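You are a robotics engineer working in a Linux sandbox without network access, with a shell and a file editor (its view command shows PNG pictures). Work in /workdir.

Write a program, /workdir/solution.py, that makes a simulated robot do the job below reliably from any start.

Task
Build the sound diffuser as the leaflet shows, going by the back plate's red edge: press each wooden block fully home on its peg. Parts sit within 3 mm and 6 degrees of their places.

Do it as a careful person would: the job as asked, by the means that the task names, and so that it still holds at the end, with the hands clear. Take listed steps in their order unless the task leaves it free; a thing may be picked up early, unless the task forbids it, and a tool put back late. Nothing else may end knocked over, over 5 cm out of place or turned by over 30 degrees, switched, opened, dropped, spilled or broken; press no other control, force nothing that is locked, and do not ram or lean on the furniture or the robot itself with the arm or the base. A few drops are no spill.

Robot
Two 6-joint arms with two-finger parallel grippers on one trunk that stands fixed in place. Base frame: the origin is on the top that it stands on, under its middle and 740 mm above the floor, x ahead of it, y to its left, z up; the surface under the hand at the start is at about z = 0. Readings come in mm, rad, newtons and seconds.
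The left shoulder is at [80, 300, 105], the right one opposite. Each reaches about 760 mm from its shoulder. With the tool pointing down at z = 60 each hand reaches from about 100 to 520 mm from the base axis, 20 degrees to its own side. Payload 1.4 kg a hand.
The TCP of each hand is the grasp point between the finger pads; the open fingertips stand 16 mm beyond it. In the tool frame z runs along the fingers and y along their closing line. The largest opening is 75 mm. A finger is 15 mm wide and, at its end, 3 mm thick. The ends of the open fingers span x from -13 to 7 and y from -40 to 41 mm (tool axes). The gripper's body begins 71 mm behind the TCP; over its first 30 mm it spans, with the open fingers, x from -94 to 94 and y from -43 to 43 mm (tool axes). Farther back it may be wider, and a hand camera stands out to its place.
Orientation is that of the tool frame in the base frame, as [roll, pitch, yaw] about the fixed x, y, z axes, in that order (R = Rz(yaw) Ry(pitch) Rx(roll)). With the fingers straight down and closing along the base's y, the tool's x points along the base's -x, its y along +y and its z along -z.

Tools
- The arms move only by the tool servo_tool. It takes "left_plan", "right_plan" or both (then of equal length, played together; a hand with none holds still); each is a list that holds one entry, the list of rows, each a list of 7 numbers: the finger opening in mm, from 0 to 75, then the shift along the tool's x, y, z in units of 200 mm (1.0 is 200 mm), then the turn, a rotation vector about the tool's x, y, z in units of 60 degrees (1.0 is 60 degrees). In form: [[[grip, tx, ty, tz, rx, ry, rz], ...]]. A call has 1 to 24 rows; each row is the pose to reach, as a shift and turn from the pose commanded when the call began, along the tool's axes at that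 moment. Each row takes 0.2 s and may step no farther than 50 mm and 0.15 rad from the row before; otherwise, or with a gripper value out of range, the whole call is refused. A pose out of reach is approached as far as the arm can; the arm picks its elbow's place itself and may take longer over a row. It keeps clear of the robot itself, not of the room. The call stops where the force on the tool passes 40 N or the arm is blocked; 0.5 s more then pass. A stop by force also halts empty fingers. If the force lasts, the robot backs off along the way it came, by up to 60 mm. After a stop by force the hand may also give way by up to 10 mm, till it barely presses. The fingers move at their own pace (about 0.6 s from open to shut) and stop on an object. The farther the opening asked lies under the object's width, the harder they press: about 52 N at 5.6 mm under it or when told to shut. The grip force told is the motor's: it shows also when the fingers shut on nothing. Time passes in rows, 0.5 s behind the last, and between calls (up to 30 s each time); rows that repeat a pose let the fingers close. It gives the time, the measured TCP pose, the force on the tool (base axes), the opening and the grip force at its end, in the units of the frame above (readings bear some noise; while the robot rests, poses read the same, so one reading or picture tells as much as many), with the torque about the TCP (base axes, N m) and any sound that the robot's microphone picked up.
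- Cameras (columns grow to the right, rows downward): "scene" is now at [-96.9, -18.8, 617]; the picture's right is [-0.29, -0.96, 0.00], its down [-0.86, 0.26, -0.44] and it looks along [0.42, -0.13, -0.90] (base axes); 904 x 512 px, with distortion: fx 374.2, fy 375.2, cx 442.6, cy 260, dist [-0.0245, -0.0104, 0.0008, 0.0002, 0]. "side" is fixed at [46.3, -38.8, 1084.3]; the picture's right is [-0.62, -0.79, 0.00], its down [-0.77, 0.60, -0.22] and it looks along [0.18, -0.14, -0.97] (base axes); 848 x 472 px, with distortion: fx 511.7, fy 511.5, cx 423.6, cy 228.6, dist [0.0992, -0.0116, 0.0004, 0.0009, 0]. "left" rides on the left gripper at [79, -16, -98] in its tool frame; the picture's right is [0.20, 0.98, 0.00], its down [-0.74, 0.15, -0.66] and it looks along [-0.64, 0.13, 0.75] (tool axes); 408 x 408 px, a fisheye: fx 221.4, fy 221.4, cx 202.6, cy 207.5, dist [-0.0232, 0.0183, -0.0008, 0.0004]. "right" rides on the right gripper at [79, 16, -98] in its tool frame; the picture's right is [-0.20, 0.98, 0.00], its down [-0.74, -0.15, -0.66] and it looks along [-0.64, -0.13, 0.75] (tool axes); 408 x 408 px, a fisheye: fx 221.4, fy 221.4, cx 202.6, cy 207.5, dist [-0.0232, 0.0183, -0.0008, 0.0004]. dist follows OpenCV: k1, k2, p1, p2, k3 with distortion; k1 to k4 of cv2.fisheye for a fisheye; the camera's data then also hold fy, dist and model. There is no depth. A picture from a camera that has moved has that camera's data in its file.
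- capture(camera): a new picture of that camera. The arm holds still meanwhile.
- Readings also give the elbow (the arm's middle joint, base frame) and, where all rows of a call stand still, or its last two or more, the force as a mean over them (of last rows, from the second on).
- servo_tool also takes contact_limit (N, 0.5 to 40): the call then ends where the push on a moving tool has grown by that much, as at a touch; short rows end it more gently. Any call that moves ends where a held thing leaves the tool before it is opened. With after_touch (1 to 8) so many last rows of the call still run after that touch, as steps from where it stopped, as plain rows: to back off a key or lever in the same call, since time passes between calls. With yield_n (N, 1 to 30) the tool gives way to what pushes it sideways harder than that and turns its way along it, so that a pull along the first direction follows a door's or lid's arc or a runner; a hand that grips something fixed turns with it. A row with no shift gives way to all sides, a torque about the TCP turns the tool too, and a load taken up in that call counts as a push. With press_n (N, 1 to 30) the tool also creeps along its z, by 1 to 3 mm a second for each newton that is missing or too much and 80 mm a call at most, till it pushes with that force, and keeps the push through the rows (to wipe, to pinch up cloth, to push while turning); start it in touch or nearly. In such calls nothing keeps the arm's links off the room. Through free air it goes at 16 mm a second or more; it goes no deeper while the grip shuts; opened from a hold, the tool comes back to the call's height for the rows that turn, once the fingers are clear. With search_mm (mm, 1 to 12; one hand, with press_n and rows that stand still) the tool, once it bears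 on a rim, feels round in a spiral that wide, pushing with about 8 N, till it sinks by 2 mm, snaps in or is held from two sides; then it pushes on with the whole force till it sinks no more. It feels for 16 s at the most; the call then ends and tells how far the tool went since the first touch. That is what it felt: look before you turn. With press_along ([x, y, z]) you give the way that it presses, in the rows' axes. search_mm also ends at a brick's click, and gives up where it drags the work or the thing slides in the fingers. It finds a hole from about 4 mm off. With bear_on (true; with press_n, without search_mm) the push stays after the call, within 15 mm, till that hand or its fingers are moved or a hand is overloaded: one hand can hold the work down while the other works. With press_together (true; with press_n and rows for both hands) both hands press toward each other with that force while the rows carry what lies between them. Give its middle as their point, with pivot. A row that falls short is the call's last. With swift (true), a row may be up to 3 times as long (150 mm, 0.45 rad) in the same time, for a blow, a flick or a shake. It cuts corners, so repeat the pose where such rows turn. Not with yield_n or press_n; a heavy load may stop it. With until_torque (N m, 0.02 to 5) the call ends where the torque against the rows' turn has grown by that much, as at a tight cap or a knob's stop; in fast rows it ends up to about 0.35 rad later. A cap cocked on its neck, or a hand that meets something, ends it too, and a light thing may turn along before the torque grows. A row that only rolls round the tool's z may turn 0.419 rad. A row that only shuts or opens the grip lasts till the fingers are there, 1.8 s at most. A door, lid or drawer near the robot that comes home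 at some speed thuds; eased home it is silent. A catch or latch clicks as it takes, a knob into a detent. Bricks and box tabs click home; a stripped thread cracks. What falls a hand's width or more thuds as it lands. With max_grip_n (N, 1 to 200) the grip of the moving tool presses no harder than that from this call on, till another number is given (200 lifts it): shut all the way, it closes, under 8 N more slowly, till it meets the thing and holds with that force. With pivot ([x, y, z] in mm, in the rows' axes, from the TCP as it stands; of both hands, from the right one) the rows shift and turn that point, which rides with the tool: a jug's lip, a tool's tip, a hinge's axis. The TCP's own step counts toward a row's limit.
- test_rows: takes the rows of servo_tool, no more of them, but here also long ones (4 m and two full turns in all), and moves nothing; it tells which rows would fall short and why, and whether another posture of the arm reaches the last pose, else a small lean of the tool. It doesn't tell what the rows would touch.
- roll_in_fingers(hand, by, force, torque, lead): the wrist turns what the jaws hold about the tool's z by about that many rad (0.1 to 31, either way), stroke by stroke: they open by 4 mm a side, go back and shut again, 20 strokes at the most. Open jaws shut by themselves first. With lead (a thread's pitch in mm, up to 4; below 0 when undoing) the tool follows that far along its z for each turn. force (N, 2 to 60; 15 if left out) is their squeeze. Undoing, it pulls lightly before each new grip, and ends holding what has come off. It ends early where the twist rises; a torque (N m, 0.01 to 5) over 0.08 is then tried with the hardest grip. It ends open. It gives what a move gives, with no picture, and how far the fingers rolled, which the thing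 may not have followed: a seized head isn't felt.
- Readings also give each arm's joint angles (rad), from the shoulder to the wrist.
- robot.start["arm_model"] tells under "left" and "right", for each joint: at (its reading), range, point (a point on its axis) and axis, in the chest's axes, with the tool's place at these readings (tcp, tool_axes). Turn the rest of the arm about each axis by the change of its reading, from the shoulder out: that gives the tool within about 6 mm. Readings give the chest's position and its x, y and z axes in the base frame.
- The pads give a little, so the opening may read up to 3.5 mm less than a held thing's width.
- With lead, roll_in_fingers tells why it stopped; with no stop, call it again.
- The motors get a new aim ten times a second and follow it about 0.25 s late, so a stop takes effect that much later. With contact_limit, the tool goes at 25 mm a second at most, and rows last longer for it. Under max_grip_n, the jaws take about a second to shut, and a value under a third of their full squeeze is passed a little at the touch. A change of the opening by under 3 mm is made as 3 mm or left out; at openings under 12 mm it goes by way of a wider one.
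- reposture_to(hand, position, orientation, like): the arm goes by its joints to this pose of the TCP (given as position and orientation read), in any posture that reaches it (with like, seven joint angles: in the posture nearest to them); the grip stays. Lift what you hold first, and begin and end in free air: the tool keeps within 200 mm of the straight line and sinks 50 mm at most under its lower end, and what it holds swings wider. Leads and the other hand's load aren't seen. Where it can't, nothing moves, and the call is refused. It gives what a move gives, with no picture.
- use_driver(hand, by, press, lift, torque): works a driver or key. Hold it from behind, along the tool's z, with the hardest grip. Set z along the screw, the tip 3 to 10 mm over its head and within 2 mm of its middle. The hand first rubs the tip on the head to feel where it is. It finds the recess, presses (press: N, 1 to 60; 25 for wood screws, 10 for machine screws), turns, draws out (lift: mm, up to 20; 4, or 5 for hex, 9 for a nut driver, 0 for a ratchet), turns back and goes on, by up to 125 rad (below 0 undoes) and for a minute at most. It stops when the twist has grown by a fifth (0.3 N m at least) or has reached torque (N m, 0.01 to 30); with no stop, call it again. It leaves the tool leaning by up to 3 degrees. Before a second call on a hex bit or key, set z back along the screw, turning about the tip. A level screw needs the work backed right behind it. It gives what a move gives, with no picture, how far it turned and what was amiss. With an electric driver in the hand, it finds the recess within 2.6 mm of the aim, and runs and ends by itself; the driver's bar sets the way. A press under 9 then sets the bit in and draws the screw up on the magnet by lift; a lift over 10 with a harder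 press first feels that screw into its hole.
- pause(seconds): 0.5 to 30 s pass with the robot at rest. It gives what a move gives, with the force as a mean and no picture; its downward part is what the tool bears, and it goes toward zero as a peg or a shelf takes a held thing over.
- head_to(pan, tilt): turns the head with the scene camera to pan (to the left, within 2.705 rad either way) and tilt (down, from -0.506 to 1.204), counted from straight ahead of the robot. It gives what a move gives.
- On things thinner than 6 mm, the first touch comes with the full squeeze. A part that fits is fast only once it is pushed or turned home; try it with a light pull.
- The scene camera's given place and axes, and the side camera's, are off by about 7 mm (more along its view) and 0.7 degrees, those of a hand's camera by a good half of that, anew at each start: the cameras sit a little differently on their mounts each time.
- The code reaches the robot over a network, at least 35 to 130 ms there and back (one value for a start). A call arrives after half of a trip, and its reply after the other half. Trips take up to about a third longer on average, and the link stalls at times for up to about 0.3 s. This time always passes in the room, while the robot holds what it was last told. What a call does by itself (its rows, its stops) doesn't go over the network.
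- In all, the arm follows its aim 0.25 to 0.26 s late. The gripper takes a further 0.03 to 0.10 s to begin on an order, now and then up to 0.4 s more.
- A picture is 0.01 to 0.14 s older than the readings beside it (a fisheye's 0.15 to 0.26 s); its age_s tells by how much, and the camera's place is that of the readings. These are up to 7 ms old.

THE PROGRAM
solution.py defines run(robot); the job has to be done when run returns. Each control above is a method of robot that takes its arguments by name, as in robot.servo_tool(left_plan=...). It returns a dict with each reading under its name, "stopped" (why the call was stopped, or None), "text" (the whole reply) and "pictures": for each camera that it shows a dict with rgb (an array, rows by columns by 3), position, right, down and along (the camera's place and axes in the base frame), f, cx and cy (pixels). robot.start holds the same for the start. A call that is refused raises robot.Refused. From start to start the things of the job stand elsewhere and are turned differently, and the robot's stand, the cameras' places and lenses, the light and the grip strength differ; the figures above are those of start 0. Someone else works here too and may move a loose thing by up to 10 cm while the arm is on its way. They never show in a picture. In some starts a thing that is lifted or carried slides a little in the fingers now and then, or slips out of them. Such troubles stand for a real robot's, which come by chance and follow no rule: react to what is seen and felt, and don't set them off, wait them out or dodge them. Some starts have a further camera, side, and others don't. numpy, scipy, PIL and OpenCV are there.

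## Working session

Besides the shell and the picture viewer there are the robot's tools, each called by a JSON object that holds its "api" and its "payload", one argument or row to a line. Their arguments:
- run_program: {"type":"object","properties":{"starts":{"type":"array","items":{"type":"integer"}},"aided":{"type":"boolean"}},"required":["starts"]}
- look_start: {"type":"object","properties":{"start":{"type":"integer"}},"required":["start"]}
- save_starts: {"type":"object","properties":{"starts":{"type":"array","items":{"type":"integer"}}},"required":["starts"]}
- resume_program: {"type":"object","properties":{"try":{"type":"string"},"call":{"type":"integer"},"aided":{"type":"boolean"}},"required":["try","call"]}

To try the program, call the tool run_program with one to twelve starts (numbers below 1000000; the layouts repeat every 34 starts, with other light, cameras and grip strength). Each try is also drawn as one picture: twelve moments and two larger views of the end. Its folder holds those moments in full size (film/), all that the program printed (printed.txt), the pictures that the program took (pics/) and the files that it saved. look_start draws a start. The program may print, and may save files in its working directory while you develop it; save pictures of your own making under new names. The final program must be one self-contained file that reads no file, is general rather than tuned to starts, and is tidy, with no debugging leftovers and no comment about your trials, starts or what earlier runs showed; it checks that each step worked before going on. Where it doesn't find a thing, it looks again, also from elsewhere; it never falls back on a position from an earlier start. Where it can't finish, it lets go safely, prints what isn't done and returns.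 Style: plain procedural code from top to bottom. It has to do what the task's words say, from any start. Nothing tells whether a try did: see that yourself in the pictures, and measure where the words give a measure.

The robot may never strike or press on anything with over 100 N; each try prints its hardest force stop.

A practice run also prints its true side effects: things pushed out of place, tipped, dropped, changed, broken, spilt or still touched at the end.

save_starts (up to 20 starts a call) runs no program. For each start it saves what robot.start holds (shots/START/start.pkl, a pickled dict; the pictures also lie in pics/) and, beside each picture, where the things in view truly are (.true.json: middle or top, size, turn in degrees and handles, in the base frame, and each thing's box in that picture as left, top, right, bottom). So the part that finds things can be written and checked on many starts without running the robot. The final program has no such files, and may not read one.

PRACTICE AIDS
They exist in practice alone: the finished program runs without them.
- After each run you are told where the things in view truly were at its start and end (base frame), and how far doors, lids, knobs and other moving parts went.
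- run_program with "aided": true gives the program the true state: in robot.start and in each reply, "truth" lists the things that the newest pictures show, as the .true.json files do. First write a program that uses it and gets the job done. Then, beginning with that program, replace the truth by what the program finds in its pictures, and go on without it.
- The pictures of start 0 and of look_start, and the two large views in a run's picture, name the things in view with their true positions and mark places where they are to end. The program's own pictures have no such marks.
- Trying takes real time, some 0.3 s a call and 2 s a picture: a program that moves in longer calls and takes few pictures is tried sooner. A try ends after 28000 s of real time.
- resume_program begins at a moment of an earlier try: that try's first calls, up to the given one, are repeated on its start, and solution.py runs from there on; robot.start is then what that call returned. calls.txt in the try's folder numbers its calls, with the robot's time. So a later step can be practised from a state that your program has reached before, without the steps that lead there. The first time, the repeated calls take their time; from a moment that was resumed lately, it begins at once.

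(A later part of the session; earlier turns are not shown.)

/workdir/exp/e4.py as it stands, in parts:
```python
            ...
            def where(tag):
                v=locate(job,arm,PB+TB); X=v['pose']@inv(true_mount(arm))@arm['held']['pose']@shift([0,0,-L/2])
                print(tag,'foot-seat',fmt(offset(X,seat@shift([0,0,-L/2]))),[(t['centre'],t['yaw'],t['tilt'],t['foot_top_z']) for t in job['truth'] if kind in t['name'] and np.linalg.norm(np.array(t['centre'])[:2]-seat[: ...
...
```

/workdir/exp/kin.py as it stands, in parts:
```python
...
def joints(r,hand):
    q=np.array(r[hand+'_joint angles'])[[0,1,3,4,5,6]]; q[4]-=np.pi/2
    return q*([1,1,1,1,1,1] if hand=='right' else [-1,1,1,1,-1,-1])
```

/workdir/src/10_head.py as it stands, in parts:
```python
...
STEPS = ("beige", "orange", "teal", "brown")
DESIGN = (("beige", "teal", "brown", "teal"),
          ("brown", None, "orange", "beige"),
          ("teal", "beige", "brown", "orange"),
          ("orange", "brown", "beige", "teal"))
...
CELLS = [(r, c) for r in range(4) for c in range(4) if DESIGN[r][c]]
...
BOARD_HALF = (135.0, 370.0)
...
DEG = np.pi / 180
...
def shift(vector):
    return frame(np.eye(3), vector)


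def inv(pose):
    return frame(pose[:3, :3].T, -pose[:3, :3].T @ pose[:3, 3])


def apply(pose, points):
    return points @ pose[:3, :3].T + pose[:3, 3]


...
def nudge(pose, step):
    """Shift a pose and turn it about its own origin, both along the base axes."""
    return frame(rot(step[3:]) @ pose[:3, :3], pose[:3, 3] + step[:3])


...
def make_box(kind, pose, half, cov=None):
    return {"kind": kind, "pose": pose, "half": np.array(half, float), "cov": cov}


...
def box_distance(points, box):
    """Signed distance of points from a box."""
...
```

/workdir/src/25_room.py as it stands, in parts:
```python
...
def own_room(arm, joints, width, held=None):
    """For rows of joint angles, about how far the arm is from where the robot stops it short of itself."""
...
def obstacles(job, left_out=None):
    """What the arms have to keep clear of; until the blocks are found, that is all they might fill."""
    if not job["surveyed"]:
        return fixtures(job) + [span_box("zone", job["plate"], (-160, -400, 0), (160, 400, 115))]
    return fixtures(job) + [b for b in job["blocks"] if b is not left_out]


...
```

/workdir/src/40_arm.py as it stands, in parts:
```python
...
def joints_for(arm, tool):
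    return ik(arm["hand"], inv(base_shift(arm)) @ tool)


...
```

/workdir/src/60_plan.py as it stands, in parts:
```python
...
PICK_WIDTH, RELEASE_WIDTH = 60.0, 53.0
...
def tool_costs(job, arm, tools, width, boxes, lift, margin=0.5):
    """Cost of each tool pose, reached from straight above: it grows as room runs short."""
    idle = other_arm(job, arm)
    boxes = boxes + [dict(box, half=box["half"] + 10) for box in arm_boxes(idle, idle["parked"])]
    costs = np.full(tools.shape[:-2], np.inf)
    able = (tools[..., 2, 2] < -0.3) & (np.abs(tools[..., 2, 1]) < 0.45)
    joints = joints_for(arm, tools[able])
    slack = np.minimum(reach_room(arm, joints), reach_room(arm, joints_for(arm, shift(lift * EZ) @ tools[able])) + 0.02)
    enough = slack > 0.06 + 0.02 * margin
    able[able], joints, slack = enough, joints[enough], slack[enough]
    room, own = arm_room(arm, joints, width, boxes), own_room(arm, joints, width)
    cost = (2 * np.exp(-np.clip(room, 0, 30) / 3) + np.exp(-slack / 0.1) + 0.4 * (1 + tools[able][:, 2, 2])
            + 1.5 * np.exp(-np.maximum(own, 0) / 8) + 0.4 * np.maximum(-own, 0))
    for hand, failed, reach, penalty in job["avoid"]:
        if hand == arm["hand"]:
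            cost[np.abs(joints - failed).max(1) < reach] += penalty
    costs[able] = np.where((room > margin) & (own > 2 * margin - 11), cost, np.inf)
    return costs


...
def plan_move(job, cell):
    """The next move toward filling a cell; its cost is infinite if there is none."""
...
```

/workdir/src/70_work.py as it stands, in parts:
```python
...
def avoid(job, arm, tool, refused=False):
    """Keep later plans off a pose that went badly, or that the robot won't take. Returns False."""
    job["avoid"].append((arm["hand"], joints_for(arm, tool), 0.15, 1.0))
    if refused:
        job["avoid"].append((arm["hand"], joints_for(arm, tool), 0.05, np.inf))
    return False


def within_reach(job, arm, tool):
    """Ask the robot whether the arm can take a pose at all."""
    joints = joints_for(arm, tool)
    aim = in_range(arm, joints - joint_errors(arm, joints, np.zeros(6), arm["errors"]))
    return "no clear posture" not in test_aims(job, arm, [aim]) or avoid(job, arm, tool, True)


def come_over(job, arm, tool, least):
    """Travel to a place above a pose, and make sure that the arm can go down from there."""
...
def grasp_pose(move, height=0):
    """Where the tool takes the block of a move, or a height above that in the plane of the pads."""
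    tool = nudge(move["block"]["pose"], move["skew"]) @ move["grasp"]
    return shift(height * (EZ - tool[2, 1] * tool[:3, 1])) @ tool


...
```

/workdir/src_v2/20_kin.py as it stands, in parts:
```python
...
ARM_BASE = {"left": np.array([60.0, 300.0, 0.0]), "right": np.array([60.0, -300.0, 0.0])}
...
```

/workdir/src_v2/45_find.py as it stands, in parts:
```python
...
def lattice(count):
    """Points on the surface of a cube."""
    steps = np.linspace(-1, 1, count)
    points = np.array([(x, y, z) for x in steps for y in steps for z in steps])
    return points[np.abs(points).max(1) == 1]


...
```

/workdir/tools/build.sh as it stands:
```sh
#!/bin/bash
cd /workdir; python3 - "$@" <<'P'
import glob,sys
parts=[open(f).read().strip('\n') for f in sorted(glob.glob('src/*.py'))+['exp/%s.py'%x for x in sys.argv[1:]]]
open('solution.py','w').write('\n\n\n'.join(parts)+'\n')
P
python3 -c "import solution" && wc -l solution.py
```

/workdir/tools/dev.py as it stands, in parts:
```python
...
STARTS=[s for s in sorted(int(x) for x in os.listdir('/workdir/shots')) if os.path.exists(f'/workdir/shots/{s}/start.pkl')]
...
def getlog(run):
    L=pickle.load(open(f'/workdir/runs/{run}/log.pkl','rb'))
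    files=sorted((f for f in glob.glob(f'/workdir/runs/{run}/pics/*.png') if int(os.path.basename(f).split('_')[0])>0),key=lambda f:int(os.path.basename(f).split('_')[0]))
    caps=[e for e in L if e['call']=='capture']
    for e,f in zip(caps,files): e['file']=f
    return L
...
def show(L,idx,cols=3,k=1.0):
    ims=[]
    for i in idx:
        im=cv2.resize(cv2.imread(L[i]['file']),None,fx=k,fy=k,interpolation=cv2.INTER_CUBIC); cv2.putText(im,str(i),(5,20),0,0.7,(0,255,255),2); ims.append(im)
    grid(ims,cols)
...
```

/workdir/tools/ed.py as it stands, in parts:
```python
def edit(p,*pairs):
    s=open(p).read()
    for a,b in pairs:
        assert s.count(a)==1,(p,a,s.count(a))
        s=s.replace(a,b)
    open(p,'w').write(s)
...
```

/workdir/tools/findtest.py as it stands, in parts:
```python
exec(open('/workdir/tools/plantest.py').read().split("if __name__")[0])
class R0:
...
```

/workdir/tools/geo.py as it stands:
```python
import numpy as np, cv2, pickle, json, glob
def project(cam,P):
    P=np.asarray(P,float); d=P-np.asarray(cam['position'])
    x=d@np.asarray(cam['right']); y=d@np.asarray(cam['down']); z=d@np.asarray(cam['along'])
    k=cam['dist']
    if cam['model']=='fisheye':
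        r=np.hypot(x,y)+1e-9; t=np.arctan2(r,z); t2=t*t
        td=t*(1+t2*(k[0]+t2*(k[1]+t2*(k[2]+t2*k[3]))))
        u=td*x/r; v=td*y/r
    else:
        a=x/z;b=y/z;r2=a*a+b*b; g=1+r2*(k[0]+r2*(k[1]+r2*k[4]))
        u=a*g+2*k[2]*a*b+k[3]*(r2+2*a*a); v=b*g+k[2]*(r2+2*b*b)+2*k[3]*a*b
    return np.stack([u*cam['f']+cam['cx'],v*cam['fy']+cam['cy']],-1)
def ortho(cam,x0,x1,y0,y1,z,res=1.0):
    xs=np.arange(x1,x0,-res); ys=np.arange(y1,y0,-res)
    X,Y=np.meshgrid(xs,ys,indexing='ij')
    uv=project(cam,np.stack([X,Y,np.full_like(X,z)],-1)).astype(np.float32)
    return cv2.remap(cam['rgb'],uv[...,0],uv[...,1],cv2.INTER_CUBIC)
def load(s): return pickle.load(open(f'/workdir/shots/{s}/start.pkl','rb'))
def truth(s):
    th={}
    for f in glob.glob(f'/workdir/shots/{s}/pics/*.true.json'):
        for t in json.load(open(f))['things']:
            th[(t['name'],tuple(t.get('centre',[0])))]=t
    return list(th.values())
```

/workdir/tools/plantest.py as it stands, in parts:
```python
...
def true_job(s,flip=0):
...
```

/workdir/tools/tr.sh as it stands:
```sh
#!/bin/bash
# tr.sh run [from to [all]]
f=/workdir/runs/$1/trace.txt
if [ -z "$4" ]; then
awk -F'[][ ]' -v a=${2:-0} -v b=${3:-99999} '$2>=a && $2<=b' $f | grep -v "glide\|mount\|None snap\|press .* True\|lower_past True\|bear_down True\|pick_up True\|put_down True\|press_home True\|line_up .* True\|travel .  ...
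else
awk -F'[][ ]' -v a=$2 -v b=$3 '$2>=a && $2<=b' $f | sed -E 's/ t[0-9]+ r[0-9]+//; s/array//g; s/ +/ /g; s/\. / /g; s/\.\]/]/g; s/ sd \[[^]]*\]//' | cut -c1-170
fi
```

```bash
cd /workdir && python3 - <<'P'
import sys; sys.path.insert(0,'tools')
from ed import edit,cut
edit('src/60_plan.py',
("""            + 1.5 * np.exp(-np.maximum(own, 0) / 8) + 0.4 * np.maximum(-own, 0))
    for hand, failed, reach, penalty in job["avoid"]:
        if hand == arm["hand"]:
            cost[np.abs(joints - failed).max(1) < reach] += penalty
    costs[able] = np.where((room > margin) & (own > 2 * margin - 11), cost, np.inf)
""","""            + 3 * np.exp(-np.maximum(own, -10) / 8))
    for hand, failed, reach, least_own, penalty in job["avoid"]:
        if hand == arm["hand"]:
            cost[(np.abs(joints - failed).max(1) < reach) & (own < least_own)] += penalty
    costs[able] = np.where((room > margin) & (own > 2 * margin - 4), cost, np.inf)
"""))
edit('src/70_work.py',
("""    job["avoid"].append((arm["hand"], joints_for(arm, tool), 0.15, 1.0))
    if refused:
        job["avoid"].append((arm["hand"], joints_for(arm, tool), 0.05, np.inf))
""","""    joints = joints_for(arm, tool)
    job["avoid"].append((arm["hand"], joints, 0.15, np.inf, 1.0))
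    if refused:
        own = min(own_room(arm, joints[None], PICK_WIDTH)[0], 12)
        job["avoid"] += [(arm["hand"], joints, 0.05, np.inf, np.inf), (arm["hand"], joints, 0.4, own + 2, np.inf)]
"""))
P
tools/build.sh; cat tools/plantest.py; cat tools/plansum.py; cat tools/dev.py; tools/tr.sh runs/015_start2 | grep -n "move\|plan" | head -40
```

```text
1911 solution.py
exec(open('/workdir/tools/dev.py').read())
def true_job(s,flip=0):
    st=load(s); tr=truth(s)
    job={'arms':{h:make_arm(st,h) for h in HANDS},'plate':shift([295.3,plate_y(s),0]),'done':[],'avoid':[],'surveyed':True,'random':np.random.default_rng(0)}
    job['leaflet']=leaflet_box(*pickle.load(open('/workdir/tools/leaf.pkl','rb'))[s])
    rng=np.random.default_rng(flip*100+s); job['blocks']=[]
    if flip>1:
        for a in job['arms'].values(): a['errors'][:6]=rng.normal(0,2*DEG,6)
    for t in tr:
        if 'block' not in t['name']: continue
        P=tpose(t); c=np.array(t['centre'])
        if t['tilt'] not in (0,90):
            side=np.sign(c[0]-295); dev=t['tilt'] if t['tilt']<45 else abs(90-t['tilt'])
            P[:3,:3]=rot(side*dev*DEG*EY)@P[:3,:3]
        if t['tilt']>45 and (flip==1 or flip>1 and rng.random()<0.5): P=P@frame(rot(np.pi*EX),(0,0,0))
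        b=make_block(t['name'].split()[0],P); b['trouble']=0; job['blocks'].append(b)
    return job
if __name__=='__main__':
  flip=int(sys.argv[1])
  for s in ([int(x) for x in sys.argv[2:]] or STARTS):
    job=true_job(s,flip); t0=time.time(); out=[]; n=len(job['blocks'])
    for cell in [c for k in STEPS for c in CELLS if DESIGN[c[0]][c[1]]==k]:
        if not any(b['kind']==DESIGN[cell[0]][cell[1]] for b in job['blocks']): job['done'].append(cell); out.append('--'); continue
        for k in range(8):
            m=plan_move(job,cell)
            if not np.isfinite(m['cost']): out.append('FAIL '+DESIGN[cell[0]][cell[1]]+str([b['pose'][:3,3].round().tolist() for b in job['blocks'] if b['kind']==DESIGN[cell[0]][cell[1]]])); job['done'].append(cell); job['blocks'].remove([b for b in job['blocks'] if b['kind']==DESIGN[cell[0]][cell[1]]][0]) if 0 else None; break
            tag=m['hand'][0].upper() if m['cell'] else m['hand'][0]+('s' if m['target'][2,2]>0.5 else 'l')
            if m['block']['kind']!=DESIGN[cell[0]][cell[1]]: tag='*'+tag
            if m['skew'].any(): tag+='<%s>'%','.join('%d'%x for x in np.round(m['skew'][2:]/(1,DEG,DEG,DEG)))
            out.append(tag+'%.1f'%m['cost'])
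            if m['cell']: job['blocks']=[b for b in job['blocks'] if b is not m['block']]; job['done'].append(cell); break
            m['block']['pose']=m['target']
    print(s,n,len(out),'%.0fs'%(time.time()-t0),' '.join(out),flush=True)
import sys,re
for f in sys.argv[1:]:
    n=0
    for l in open(f):
        w=re.sub(r'FAIL (\w+)\[(.*?\])\]',lambda m:'FAIL:'+m.group(1)+m.group(2).replace(' ','').replace('.0',''),l).split(); n+=int(w[2])
        bad=[x for x in w[4:] if 'FAIL' in x or '<' in x or '*' in x or (x!='--' and float(re.search(r'[\d.]+$',x).group())>3.6)]
        if bad: print(w[0],w[2],w[3],*bad)
    print(f,n,'moves')
import sys,glob,pickle,json,os,time
sys.path.insert(0,'/workdir/tools')
import numpy as np
np.set_printoptions(suppress=True,linewidth=200,precision=2)
for _f in sorted(glob.glob('/workdir/src/[0-9]*.py')): exec(compile(open(_f).read(),_f,'exec'))
from geo import load, truth
STARTS=[s for s in sorted(int(x) for x in os.listdir('/workdir/shots')) if os.path.exists(f'/workdir/shots/{s}/start.pkl')]
def plate_y(s): return {11:-60,22:-110,27:-110}.get(s%34,-160)
def tpose(t):
    R=rot([0,0,np.radians(t['yaw'])])
    if t['tilt']>45: R=R@rot([0,np.pi/2,0])
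    return frame(R,t['centre'])
def tblocks(tr): return [make_block(t['name'].split()[0],tpose(t)) for t in tr if 'block' in t['name']]
def rpose(r,h): return frame(Rotation.from_euler('xyz',r[h+'_orientation']).as_matrix(),r[h+'_position'])
PAL=np.array([(120,220,240),(0,120,255),(160,160,0),(40,60,130),(0,0,255),(255,170,170),(70,70,70),(0,160,0)],float)
def labels(v): return np.clip(v['material']@PAL*(0.5+0.5*v['usable'][...,None]),0,255).astype(np.uint8)
def draw(v,boxes,others=[],k=2,col=(0,255,0),im=None,gain=1.0):
    if im is None: im=cv2.resize(np.clip(gain*v['rgb'][...,::-1]*(0.6+0.4*v['usable'][...,None]),0,255).astype(np.uint8),None,fx=k,fy=k,interpolation=cv2.INTER_CUBIC)
    if boxes:
        e=visible_edges(v,boxes,others)
        for p in e['pixels'][e['seen']]: cv2.circle(im,(int((p[0]+.5)*k*16-8),int((p[1]+.5)*k*16-8)),8,col,-1,cv2.LINE_AA,4)
    return im
def grid(ims,cols,path='/workdir/v/a.png'):
    h=max(i.shape[0] for i in ims); w=max(i.shape[1] for i in ims); M=np.zeros((h*((len(ims)+cols-1)//cols),w*cols,3),np.uint8)
    for k,i in enumerate(ims): M[k//cols*h:k//cols*h+i.shape[0],k%cols*w:k%cols*w+i.shape[1]]=i
    cv2.imwrite(path,M)
def getlog(run):
    L=pickle.load(open(f'/workdir/runs/{run}/log.pkl','rb'))
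    files=sorted((f for f in glob.glob(f'/workdir/runs/{run}/pics/*.png') if int(os.path.basename(f).split('_')[0])>0),key=lambda f:int(os.path.basename(f).split('_')[0]))
    caps=[e for e in L if e['call']=='capture']
    for e,f in zip(caps,files): e['file']=f
    return L
def pic(e):
    p=dict(e['pictures'][e['kw']['camera']]); p['rgb']=cv2.imread(e['file'])[...,::-1]; return p
class Fake:
    """replays one capture"""
    Refused=Exception
    def __init__(s,e): s.e=e
    def capture(s,camera): return {'pictures':{camera:pic(s.e)}}
def replay(e):
    import copy
    job=copy.deepcopy(e['job']); job['robot']=Fake(e); return job,job['arms'].get(e['kw']['camera'])
def show(L,idx,cols=3,k=1.0):
    ims=[]
    for i in idx:
        im=cv2.resize(cv2.imread(L[i]['file']),None,fx=k,fy=k,interpolation=cv2.INTER_CUBIC); cv2.putText(im,str(i),(5,20),0,0.7,(0,255,255),2); ims.append(im)
    grid(ims,cols)
def near_truth(e,kind,xy):
    c=[t for t in e.get('truth') or [] if t['name'].startswith(kind) and 'block' in t['name']]
    if not c: return None
    return min(c,key=lambda t:np.linalg.norm(np.array(t['centre'][:2])-xy))
def dump(L,a,b,kind,xy,h='right'):
    for i in range(a,b):
        e=L[i]
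        if e['call']=='servo_tool':
            t=near_truth(e,kind,np.array(xy))
            print(i,e['stack'][1],np.round(e[h+'_position'],1),np.round(e[h+'_contact_force'],0),np.round(e[h+'_moment'],1),e.get('heard') or '','STOP' if e['stopped'] else '',t and (t['centre'],t['yaw'],t['tilt']))awk: fatal: cannot open file `/workdir/runs/runs/015_start2/trace.txt' for reading: No such file or directory
```

```bash
cd /workdir && cat tools/moved.py; ls runs; OMP_NUM_THREADS=1 python3 tools/moved.py $(ls runs | grep -E "^01[0-5]") 2>&1 | tail -40
```

```text
import sys; sys.path.insert(0,'tools')
from dev import *
np.set_printoptions(precision=0)
# blocks whose true place changed while no hand was near
for run in sys.argv[1:]:
    L=getlog(run); known=[]
    for i,e in enumerate(L):
        tr=[t for t in e.get('truth') or [] if 'block' in t['name']]
        if not tr or e.get('job') is None: continue
        hands=[np.array(e[h+'_position']) for h in HANDS if h+'_position' in e] or [a['read'][:3,3] for a in e['job']['arms'].values()]
        for t in tr:
            c=np.array(t['centre']); k=t['name'].split()[0]
            if any(k==a and np.linalg.norm(c-b)<6 for a,b in known): continue
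            d=min(np.linalg.norm(c-h) for h in hands); held=[a['held'] is not None and a['held']['kind']==k for a in e['job']['arms'].values()]
            if e['job']['surveyed'] and not any(held):
                old=min([(np.linalg.norm(c-b['pose'][:3,3]),tuple(b['pose'][:3,3].round())) for b in e['job']['blocks']+built_boxes(e['job']) if b['kind']==k])
                if old[0]>14: print(run,i,e['stack'][:4],k,c,t['yaw'],t['tilt'],'hand dist %.0f'%d,'believed',np.array(old[1]))
            known.append((k,c))
002_start1
004_start0
005_start0
006_start0
007_start0
008_start0
009_start1
009_start11
010_start0
011_start0
012_start1
012_start11
012_start22
012_start25
012_start3
012_start5
013_start1
013_start11
013_start15
013_start25
013_start3
013_start5
014_start0
015_start2
015_start21
015_start26
015_start3
015_start6
015_start7
015_start8
015_start9
016_start0
017_start0
010_start0 101 ['play', 'follow', 'travel', 'come_over'] beige [ 232. -332.   25.] -23.0 0 hand dist 93 believed [ 185. -334.   24.]
011_start0 138 ['play', 'follow', 'travel', 'come_over'] orange [ 396. -398.   37.] -55.0 0 hand dist 96 believed [ 380. -441.   38.]
012_start3 245 ['play', 'follow', 'glide', 'pick_up'] orange [220.  72.  37.] -87.0 0 hand dist 56 believed [196.  85.  37.]
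012_start5 366 ['play', 'follow', 'travel', 'come_over'] teal [253.  94.  33.] -171.0 90 hand dist 86 believed [280. 135.  33.]
012_start5 650 ['play', 'set_grip', 'put_down', 'let_go'] brown [ 364. -331.   33.] -99.0 90 hand dist 69 believed [ 362. -324.   62.]
012_start5 751 ['play', 'bear_down', 'press_home', 'carry_out'] beige [ 321. -223.   61.] 4.0 5 hand dist 99 believed [ 318. -232.   43.]
012_start5 751 ['play', 'bear_down', 'press_home', 'carry_out'] teal [ 360. -131.   90.] -87.0 5 hand dist 119 believed [ 364. -142.   68.]
012_start5 751 ['play', 'bear_down', 'press_home', 'carry_out'] orange [ 318. -178.   74.] 3.0 5 hand dist 81 believed [ 318. -186.   56.]
012_start5 751 ['play', 'bear_down', 'press_home', 'carry_out'] beige [360. -86.  65.] -87.0 5 hand dist 155 believed [364. -96.  43.]
012_start5 751 ['play', 'bear_down', 'press_home', 'carry_out'] teal [268. -90.  82.] 4.0 5 hand dist 111 believed [274. -96.  68.]
012_start5 751 ['play', 'bear_down', 'press_home', 'carry_out'] teal [ 364. -221.   90.] -88.0 5 hand dist 113 believed [ 364. -232.   68.]
013_start11 118 ['play', 'set_grip', 'pick_up', 'carry_out'] beige [ 148. -242.   22.] 25.0 21 hand dist 16 believed [ 165. -242.   23.]
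015_start2 177 ['play', 'follow', 'travel', 'inspect_ends'] orange [ 51. 151.  21.] -89.0 90 hand dist 104 believed [103.  97.  21.]
015_start26 258 ['play', 'set_grip', 'put_down', 'carry_out'] teal [321.  63.  50.] 60.0 0 hand dist 33 believed [326.  47.  50.]
```

```bash
cd /workdir && cat tools/tr.sh; tools/tr.sh 015_start2 | cut -c1-220 | sed -n 30,75p
```

```text
#!/bin/bash
# tr.sh run [from to [all]]
f=/workdir/runs/$1/trace.txt
if [ -z "$4" ]; then
awk -F'[][ ]' -v a=${2:-0} -v b=${3:-99999} '$2>=a && $2<=b' $f | grep -v "glide\|mount\|None snap\|press .* True\|lower_past True\|bear_down True\|pick_up True\|put_down True\|press_home True\|line_up .* True\|travel . True\|let_go\|found" | grep -v " look . miss" | sed -E 's/ t[0-9]+ r[0-9]+//; s/array//g; s/ +/ /g; s/\. / /g; s/\.\]/]/g' | cut -c1-170
else
awk -F'[][ ]' -v a=$2 -v b=$3 '$2>=a && $2<=b' $f | sed -E 's/ t[0-9]+ r[0-9]+//; s/array//g; s/ +/ /g; s/\. / /g; s/\.\]/]/g; s/ sd \[[^]]*\]//' | cut -c1-170
fi
[204] PLAN (3, 0) orange [ 47 153 21] z [-1 -0 -0] sock 2.7 left cost 3.1 lean 1 -> (([387., 72., 33]), ([0.5, 0.9, 0 ])) lean 0
[205] avoid False
[205] PLAN (3, 0) orange [ 47 153 21] z [-1 -0 -0] sock 2.7 right cost 3.1 lean 10 -> (([ 387., -358., 33]), ([0., 1., 0])) lean 10
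[206] avoid False
[206] PLAN (3, 0) orange [ 47 153 21] z [-1 -0 -0] sock 2.7 right cost 3.1 lean 10 -> (([ 387., -358., 33]), ([-1., 0., 0])) lean 10
[207] avoid False
[207] PLAN (3, 0) orange [ 47 153 21] z [-1 -0 -0] sock 2.7 left cost 3.2 lean 10 -> (([387., 72., 33]), ([0., 1., 0])) lean 10
[208] avoid False
[208] PLAN (3, 0) orange [ 47 153 21] z [-1 -0 -0] sock 2.7 left cost 3.3 lean 20 -> (([387., 72., 33]), ([0., 1., 0])) lean 20
[209] avoid False
[209] PLAN (3, 0) orange [ 47 153 21] z [-1 -0 -0] sock 2.7 left cost 3.3 lean 10 -> (([387., 72., 33]), ([0.5, 0.9, 0 ])) lean 10
[210] avoid False
[210] PLAN (3, 0) orange [ 47 153 21] z [-1 -0 -0] sock 2.7 left cost 3.4 lean 10 -> (([387., 72., 33]), ([0.5, 0.9, 0 ])) lean 10
[211] avoid False
[211] PLAN (3, 0) orange [ 47 153 21] z [-1 -0 -0] sock 2.7 right cost 3.4 lean 20 -> (([ 387., -358., 33]), ([0., 1., 0])) lean 20
[212] avoid False
[212] PLAN (3, 0) orange [ 47 153 21] z [-1 -0 -0] sock 2.7 left cost 3.5 lean 30 -> (([387., 172., 33]), ([0., 1., 0])) lean 30
[213] avoid False
[213] PLAN (3, 0) orange [ 47 153 21] z [-1 -0 -0] sock 2.7 left cost 4.0 lean 10 -> (([387., 72., 33]), ([ 0.5, -0.9, 0 ])) lean 10
[214] avoid False
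[214] PLAN (3, 0) orange [ 47 153 21] z [-1 -0 -0] sock 2.7 left cost 4.0 lean 1 -> (([387., 172., 33]), ([0., 1., 0])) lean 0
[215] avoid False
[215] PLAN (3, 0) orange [ 47 153 21] z [-1 -0 -0] sock 2.7 left cost 4.0 lean 1 -> (([387., 72., 33]), ([ 0.5, -0.9, 0 ])) lean 0
[216] avoid False
[216] PLAN (3, 0) orange [ 47 153 21] z [-1 -0 -0] sock 2.7 left cost 4.1 SKEW [ 0 0 0 16] lean 40 -> (([387., 72., 37]), ([0., 0., 1])) lean 50
[217] avoid False
[217] PLAN (3, 0) orange [ 47 153 21] z [-1 -0 -0] sock 2.7 left cost 4.2 SKEW [0 0 0 8] lean 20 -> (([387., 172., 33]), ([0., 1., 0])) lean 20
[218] avoid False
[218] PLAN (3, 0) orange [ 47 153 21] z [-1 -0 -0] sock 2.7 right cost 4.2 SKEW [ 0 0 0 -8] lean 1 -> (([ 387., -358., 33]), ([-1., 0., 0])) lean 0
[219] avoid False
[219] PLAN (3, 0) orange [ 47 153 21] z [-1 -0 -0] sock 2.7 right cost 4.2 SKEW [ 0 0 0 -8] lean 10 -> (([ 387., -358., 33]), ([0., 1., 0])) lean 10
[220] avoid False
[220] PLAN (3, 0) orange [ 47 153 21] z [-1 -0 -0] sock 2.7 right cost 4.3 SKEW [0 0 0 8] lean 1 -> (([ 297., -338., 33]), ([-0.9, 0.5, 0 ])) lean 0
[221] avoid False
[221] PLAN (3, 0) orange [ 47 153 21] z [-1 -0 -0] sock 2.7 left cost 4.3 lean 1 -> (([387., 72., 33]), ([0., 1., 0])) lean 0
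[222] avoid False
[222] PLAN (3, 0) orange [ 47 153 21] z [-1 -0 -0] sock 2.7 left cost 4.3 lean 20 -> (([387., 172., 33]), ([0., 1., 0])) lean 20
[223] avoid False
[223] PLAN (3, 0) orange [ 47 153 21] z [-1 -0 -0] sock 2.7 right cost 4.3 SKEW [ 0 10 0 0] lean 1 -> (([ 387., -358., 33]), ([-1., 0., 0])) lean 0
[228] avoid False
[228] PLAN (3, 0) orange [ 47 153 21] z [-1 -0 -0] sock 2.7 left cost 4.4 lean 1 -> (([387., 72., 33]), ([-0.5, -0.9, 0 ])) lean 0
[231] avoid False
[231] PLAN (3, 0) orange [ 47 153 21] z [-1 -0 -0] sock 2.7 left cost 4.4 lean 10 -> (([387., 72., 33]), ([0.5, 0.9, 0 ])) lean 10
[232] avoid False
[232] PLAN (3, 0) orange [ 47 153 21] z [-1 -0 -0] sock 2.7 left cost 4.4 SKEW [ 0 0 0 -8] lean 20 -> (([387., 72., 33]), ([0., 1., 0])) lean 20
[233] avoid False
```

```bash
cd /workdir && cat > tools/movetest.py <<'P'
import sys; sys.path.insert(0,'tools')
exec(open('/workdir/tools/plantest.py').read().split("if __name__")[0])
np.set_printoptions(precision=0)
rng=np.random.default_rng(int(sys.argv[1])); N=int(sys.argv[2])
ORDER=[c for k in STEPS for c in CELLS if DESIGN[c[0]][c[1]]==k]
REAL=[make_box('r',shift((0,0,0)),(40,40,90))]+[make_box('r',shift(b),(36,100,60)) for b in ARM_BASE.values()]
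for n in range(N):
    s=rng.choice(STARTS); job=true_job(s,2+n); 
    b=job['blocks'][rng.integers(len(job['blocks']))]; old=b['pose'].copy()
    if abs(old[2,2])%1>0.02 and abs(old[2,2])<0.98: continue
    job['blocks']=[x for x in job['blocks'] if x is b or STEPS.index(x['kind'])>STEPS.index(b['kind'])]
    cells=[c for c in ORDER if DESIGN[c[0]][c[1]]==b['kind']]; cell=cells[-1]; job['done']=ORDER[:ORDER.index(cell)]
    for _ in range(200):
        a=rng.uniform(0,7); P=nudge(old,np.r_[rng.uniform(30,100)*np.array([np.cos(a),np.sin(a),0]),0,0,rng.normal(0,0.3)])
        pts=apply(P,lattice(5)*b['half']); on=np.abs(apply(inv(job['plate']),pts)[:,:2])<BOARD_HALF
        was=old[2,3]-np.abs(old[2,:3])@b['half']>6
        if not (on.all() if was else not on.all(1).any()): continue
        if min(box_distance(pts,x).min() for x in obstacles(job,b)[1:]+REAL)>8: break
    else: continue
    b['pose']=P; t0=time.time(); m=plan_move(job,cell)
    print(s,b['kind'],old[:3,3],'->',P[:3,3],'axis',(P[:3,2]*10).round(),'%.1f'%m['cost'],'aside' if m.get('block',b) is not b else '','skew' if np.any(m.get('skew',0)) else '','%.0fs'%(time.time()-t0),flush=True)
P
(OMP_NUM_THREADS=1 timeout 500 python3 tools/movetest.py 1 400 > /tmp/m1.txt 2>&1 &  OMP_NUM_THREADS=1 timeout 500 python3 tools/movetest.py 2 400 > /tmp/m2.txt 2>&1; wait); cat /tmp/m1.txt /tmp/m2.txt | wc -l; cat /tmp/m1.txt /tmp/m2.txt | grep -E "inf|Error|line|\] ([5-9]|1[0-9])\.[0-9] "
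```

```text
736
13 teal [ 176. -397.   33.] -> [ 202. -345.   33.] axis [-10.   1.   0.] 5.1  skew 0s
13 teal [ 176. -397.   33.] -> [ 208. -339.   33.] axis [-10.   2.   0.] 5.3  skew 0s
```

```bash
cd /workdir && cat > /tmp/t.py <<'P'
import sys; sys.path.insert(0,'tools')
from dev import *
import copy
L=getlog('015_start2'); job=copy.deepcopy(L[205]['job']); job['avoid']=[]
np.set_printoptions(precision=1)
for b in job['blocks']: print(b['kind'],b['pose'][:3,3],b['pose'][:3,2])
print([ (t['name'],t['centre'],t['yaw'],t['tilt']) for t in L[200].get('truth') or [] if 'orange' in t['name']])
for k in range(5):
    m=plan_move(job,(3,0)); 
    if m['cost']==np.inf: print('none'); break
    arm=job['arms'][m['hand']]; T=grasp_pose(m); q=joints_for(arm,T)
    print(m['block']['kind'],m['hand'],m['cost'],m['skew'][2:]/(1,DEG,DEG,DEG),T[:3,3],T[:3,2],q/DEG,'own',own_room(arm,q[None],60))
    avoid(job,arm,T,True)
P
OMP_NUM_THREADS=1 python3 /tmp/t.py; cat /tmp/m1.txt /tmp/m2.txt | grep -E "\-> \[ *-?[0-9]?[0-9]\. " | head -20
```

```text
teal [325.2 150.6  33.2] [-0.2  1.  -0. ]
teal [236.2  97.   33. ] [-0.9  0.4  0. ]
teal [ 190.5 -406.2   49.7] [ 0. -0.  1.]
teal [194.    8.6  49.8] [ 0. -0.  1.]
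orange [ 47.2 152.6  20.5] [-1. -0. -0.]
brown [289.2  20.   33. ] [-0.9 -0.4  0. ]
brown [ 267.6 -423.5   32.8] [-1.   0.3 -0. ]
brown [ 267.4 -487.3   62.2] [ 0. -0.  1.]
brown [192.1 171.3  61.9] [-0.  0.  1.]
16 orange [ 123. -505.   21.] -> [  69. -513.   21.] axis [-2. 10. -0.] 4.7  skew 1s
12 teal [112.   9.  21.] -> [ 70. -64.  21.] axis [-9. -5.  0.] 2.5   0s
30 orange [ 121. -495.   21.] -> [  46. -555.   21.] axis [10.  2.  0.] 2.9   0s
25 teal [119. -99.  21.] -> [ 95. -18.  21.] axis [10. -1. -0.] 2.2   0s
30 orange [ 121. -495.   21.] -> [  92. -520.   21.] axis [-10.  -2.  -0.] 1.6   0s
12 teal [112.   9.  21.] -> [90. 52. 21.] axis [10. -1. -0.] 1.5   0s
12 teal [112.   9.  21.] -> [ 90. -52.  21.] axis [-9. -3.  0.] 2.3   0s
30 orange [ 121. -495.   21.] -> [  72. -498.   21.] axis [-8. -6. -0.] 1.8   0s
30 orange [ 121. -495.   21.] -> [  42. -445.   21.] axis [-10.  -2.  -0.] 2.8   0s
30 orange [ 121. -495.   21.] -> [  65. -447.   21.] axis [-10.  -1.  -0.] 4.9  skew 1s
12 teal [112.   9.  21.] -> [ 96. 102.  21.] axis [10.  2. -0.] 2.6   0s
25 teal [119. -99.  21.] -> [  82. -155.   21.] axis [-10.  -1.   0.] 3.3   0s
17 orange [ 122. -462.   21.] -> [  29. -496.   21.] axis [-10.   1.   0.] 2.4   1s
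15 orange [ 111. -490.   21.] -> [  81. -496.   21.] axis [-1. 10.  0.] 4.5  skew 0sTraceback (most recent call last):
  File "/tmp/t.py", line 7, in <module>
    print([ (t['name'],t['centre'],t['yaw'],t['tilt']) for t in L[200].get('truth') or [] if 'orange' in t['name']])
                                   ~^^^^^^^
KeyError: 'yaw'
```

```bash
cd /workdir && python3 - <<'P'
import sys; sys.path.insert(0,'tools')
from dev import *
L=getlog('015_start2')
caps=[i for i,e in enumerate(L) if e['call']=='capture' and 150<i<232]
print([(i,L[i]['kw']['camera']) for i in caps])
show(L,[i for i in caps if i>176][:6],3,1.0)
P
```

```text
[(151, 'right'), (155, 'right'), (159, 'right'), (161, 'right'), (164, 'right'), (167, 'right'), (169, 'right'), (178, 'left'), (181, 'left'), (189, 'right'), (195, 'left')]
```

```bash
cd /workdir && sed -i "/t\['yaw'\]/d" /tmp/t.py && OMP_NUM_THREADS=1 python3 /tmp/t.py | tail -6
```

```text
brown [192.1 171.3  61.9] [-0.  0.  1.]
orange right 5.138480204769844 [0. 0. 0. 0.] [ 32.2 152.4  28.4] [ 0. -0. -1.] [ 97.6  44.   65.7  70.8  -0.3 -83.3] own [4.1]
orange right 5.149654873845721 [ 0. 10.  0.  0.] [ 47.2 151.3  28.4] [ 0.   0.2 -1. ] [ 96.2  33.3  84.3  53.   -1.4 -84.8] own [10.5]
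orange right 5.486868036005003 [ 0.  0. 10. 16.] [ 29.2 147.   29.9] [ 0.5  0.2 -0.9] [ 98.2  36.2  78.7  59.  -30.   79.9] own [7.5]
orange right 5.555891342868852 [ 0.  0. 10. 24.] [ 30.2 144.4  29.8] [ 0.5  0.2 -0.9] [ 97.9  32.3  85.4  50.9 -28.8  70.5] own [11.6]
orange right 5.715902337627624 [  0.   0.   0. -24.] [ 64.7 145.2  27.6] [-0.5  0.2 -0.9] [ 82.2  35.4  80.5  56.2  28.6 -72.6] own [14.8]
```

View /workdir/v/a.png

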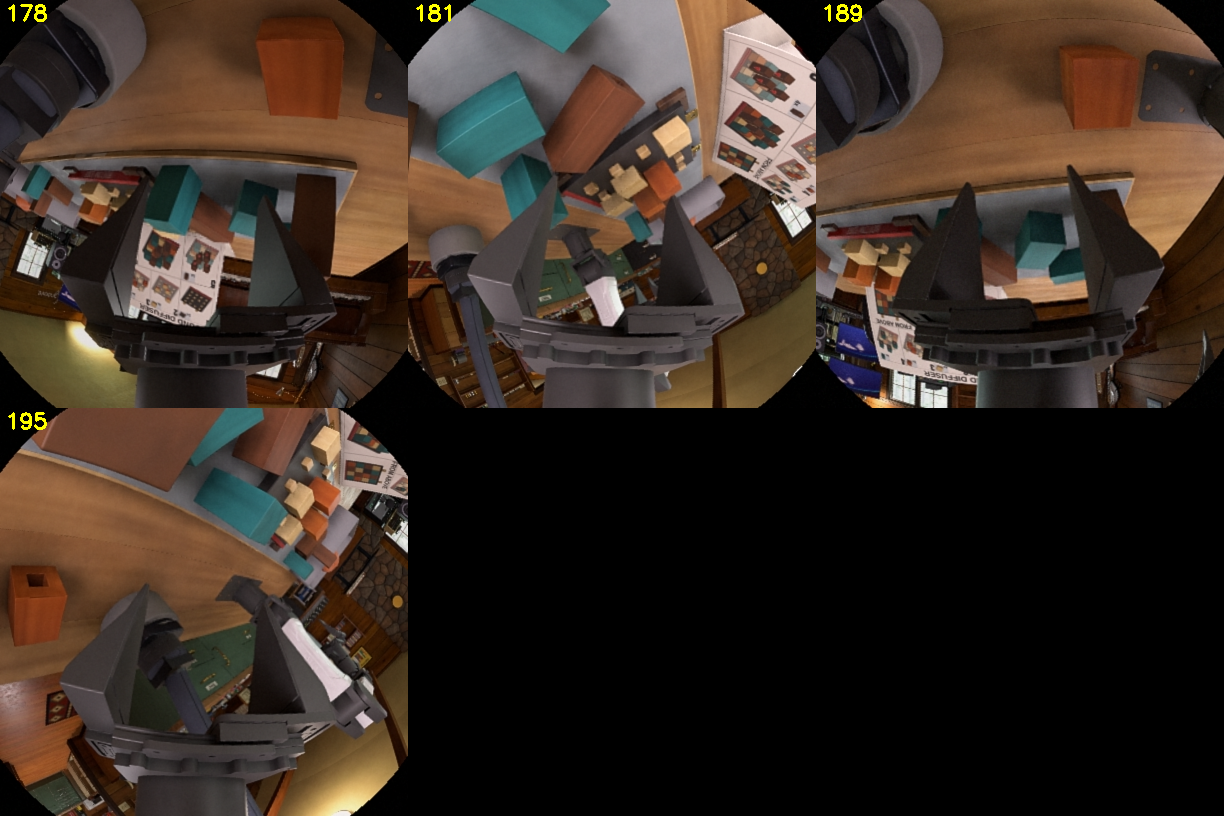

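```bash
cd /workdir && (OMP_NUM_THREADS=1 timeout 560 python3 tools/plantest.py 0 > /tmp/p0.txt 2>&1 &  OMP_NUM_THREADS=1 timeout 560 python3 tools/plantest.py 1 > /tmp/p1.txt 2>&1; wait); python3 tools/plansum.py /tmp/p0.txt /tmp/p1.txt; wc -l /tmp/p0.txt /tmp/p1.txt
```

```text
0 20 3s R<0,0,0,-24>3.7
3 23 5s rs<7,-10,0,-8>5.7
11 27 7s rs<0,0,0,-16>4.2 rl<7,0,0,-24>8.0
15 23 4s rs<0,0,0,-24>4.1 ll<0,0,0,-8>4.3
16 21 2s rl<0,0,0,-24>5.4
34 20 3s R<0,0,0,-24>3.7
/tmp/p0.txt 752 moves
0 21 4s R<0,0,0,-24>3.7
3 22 4s rs<7,-10,0,-8>5.7
11 26 7s rs<0,0,0,-16>4.2 rs<7,0,0,-24>5.9
15 22 4s rl<0,0,0,-24>5.5 R<0,0,10,0>2.9
16 22 3s rs<0,0,0,-24>5.3
34 21 4s R<0,0,0,-24>3.7
/tmp/p1.txt 738 moves
  33 /tmp/p0.txt
  33 /tmp/p1.txt
  66 total
```

```bash
cd /workdir && tools/build.sh spy trace && cat exp/trace.py | head -70; cat tools/odd.sh
```

```text
1994 solution.py
def _plan(r,job,cell):
    if r['cost']==np.inf: say('PLAN',cell,None); return
    b=r['block']; say('PLAN',cell,b['kind'],b['pose'][:3,3].round(),'z',b['pose'][:3,2].round(1),'sock %.1f'%b['socket'],r['hand'],'cost %.1f'%r['cost'],'SKEW %s'%fmt(r['skew'])[2:] if r['skew'].any() else '','lean %.0f'%(np.arccos(-(b['pose']@r['grasp'])[2,2])/DEG),'->',r['cell'] or (r['target'][:3,3].round(),r['target'][:3,2].round(1)),'lean %.0f'%(np.arccos(-(r['target']@r['grasp'])[2,2])/DEG))
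wrap('plan_move',_plan)
def simple(name): wrap(name,lambda r,*a,**k: say('',name,r if not isinstance(r,list) else len(r)))
for n in ('pick_up','put_down','press_home','bear_down','tamp','let_go','survey','inspect_ends','avoid','seat_error','lower_past'): simple(n)
def _line(r,job,arm,goal,tol): say('  line_up','%.0f'%(goal[2,3]-arm['held']['half'][2]-PLATE_TOP),r,fmt(foot_miss(arm,goal)))
wrap('line_up',_line)
def _wig(r,job,arm,place): say('  WIGGLE',r,fmt(foot_miss(arm,place))[:3])
wrap('wiggle',_wig)
_again=find_again
def find_again(job,view,b):
    p=b['pose']; r=_again(job,view,b)
    if not r or b['pose'] is not p: say(' again',b['kind'],r,p[:3,3].round(),p[:3,2].round(1),'->',b['pose'][:3,3].round(),b['pose'][:3,2].round(1),'rating %.2f sup %.2f'%(b['rating'],b['support']))
    return r
def _rise(r,job,arm,h):
    if h==10: say('  RETRY')
wrap('rise',_rise)
def _room(r,*a,**k):
    if not r: say('  no room')
wrap('has_room',_room)
def _press(r,job,arm,point,force): say('   press',force,r,'F',arm['force'].round())
wrap('press_with',_press)
def _glide(r,job,arm,tool,*a,**k): say('   glide',r,'off',fmt(offset(true_tool(arm),tool)),'push',motor_push(arm)/DEG,'F',arm['force'].round())
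wrap('glide',_glide)
_run=run
def run(robot):
    try: _run(Spy(robot))
    finally:
        save()
        say('END',sorted(JOB[0]['done']))
#!/bin/bash
# only the unusual events of runs
for r in "$@"; do f=/workdir/runs/$r/trace.txt; echo "== $r plans $(grep -c PLAN $f) surveys $(grep -c ' survey' $f) retries $(grep -c RETRY $f) wiggles $(grep -c WIGGLE $f) inspect $(grep -c inspect_ends $f) press35 $(grep -c 'press 35' $f) $(tail -1 $f | cut -d']' -f1)"
grep -B1000000 END $f | awk '/PLAN/{p=$0; if(/SKEW|None/){print; p=""}; next} /FAILED.*held/{next} /set_grip., .press_home.*short by 0.0/{next} /False|FAILED|again|no room|tamp|leant|stopped|out of reach|thud/{if(p!=""){print p; p=""}; print}' | grep -v "avoid False" | grep -v "FAILED.*held" | sed -E 's/ t[0-9]+ r[0-9]+//; s/array//g; s/ +/ /g; s/\. / /g; s/\.\]/]/g; s/right hand out of reach, approached as far as the arm can//' | cut -c1-165
done
```

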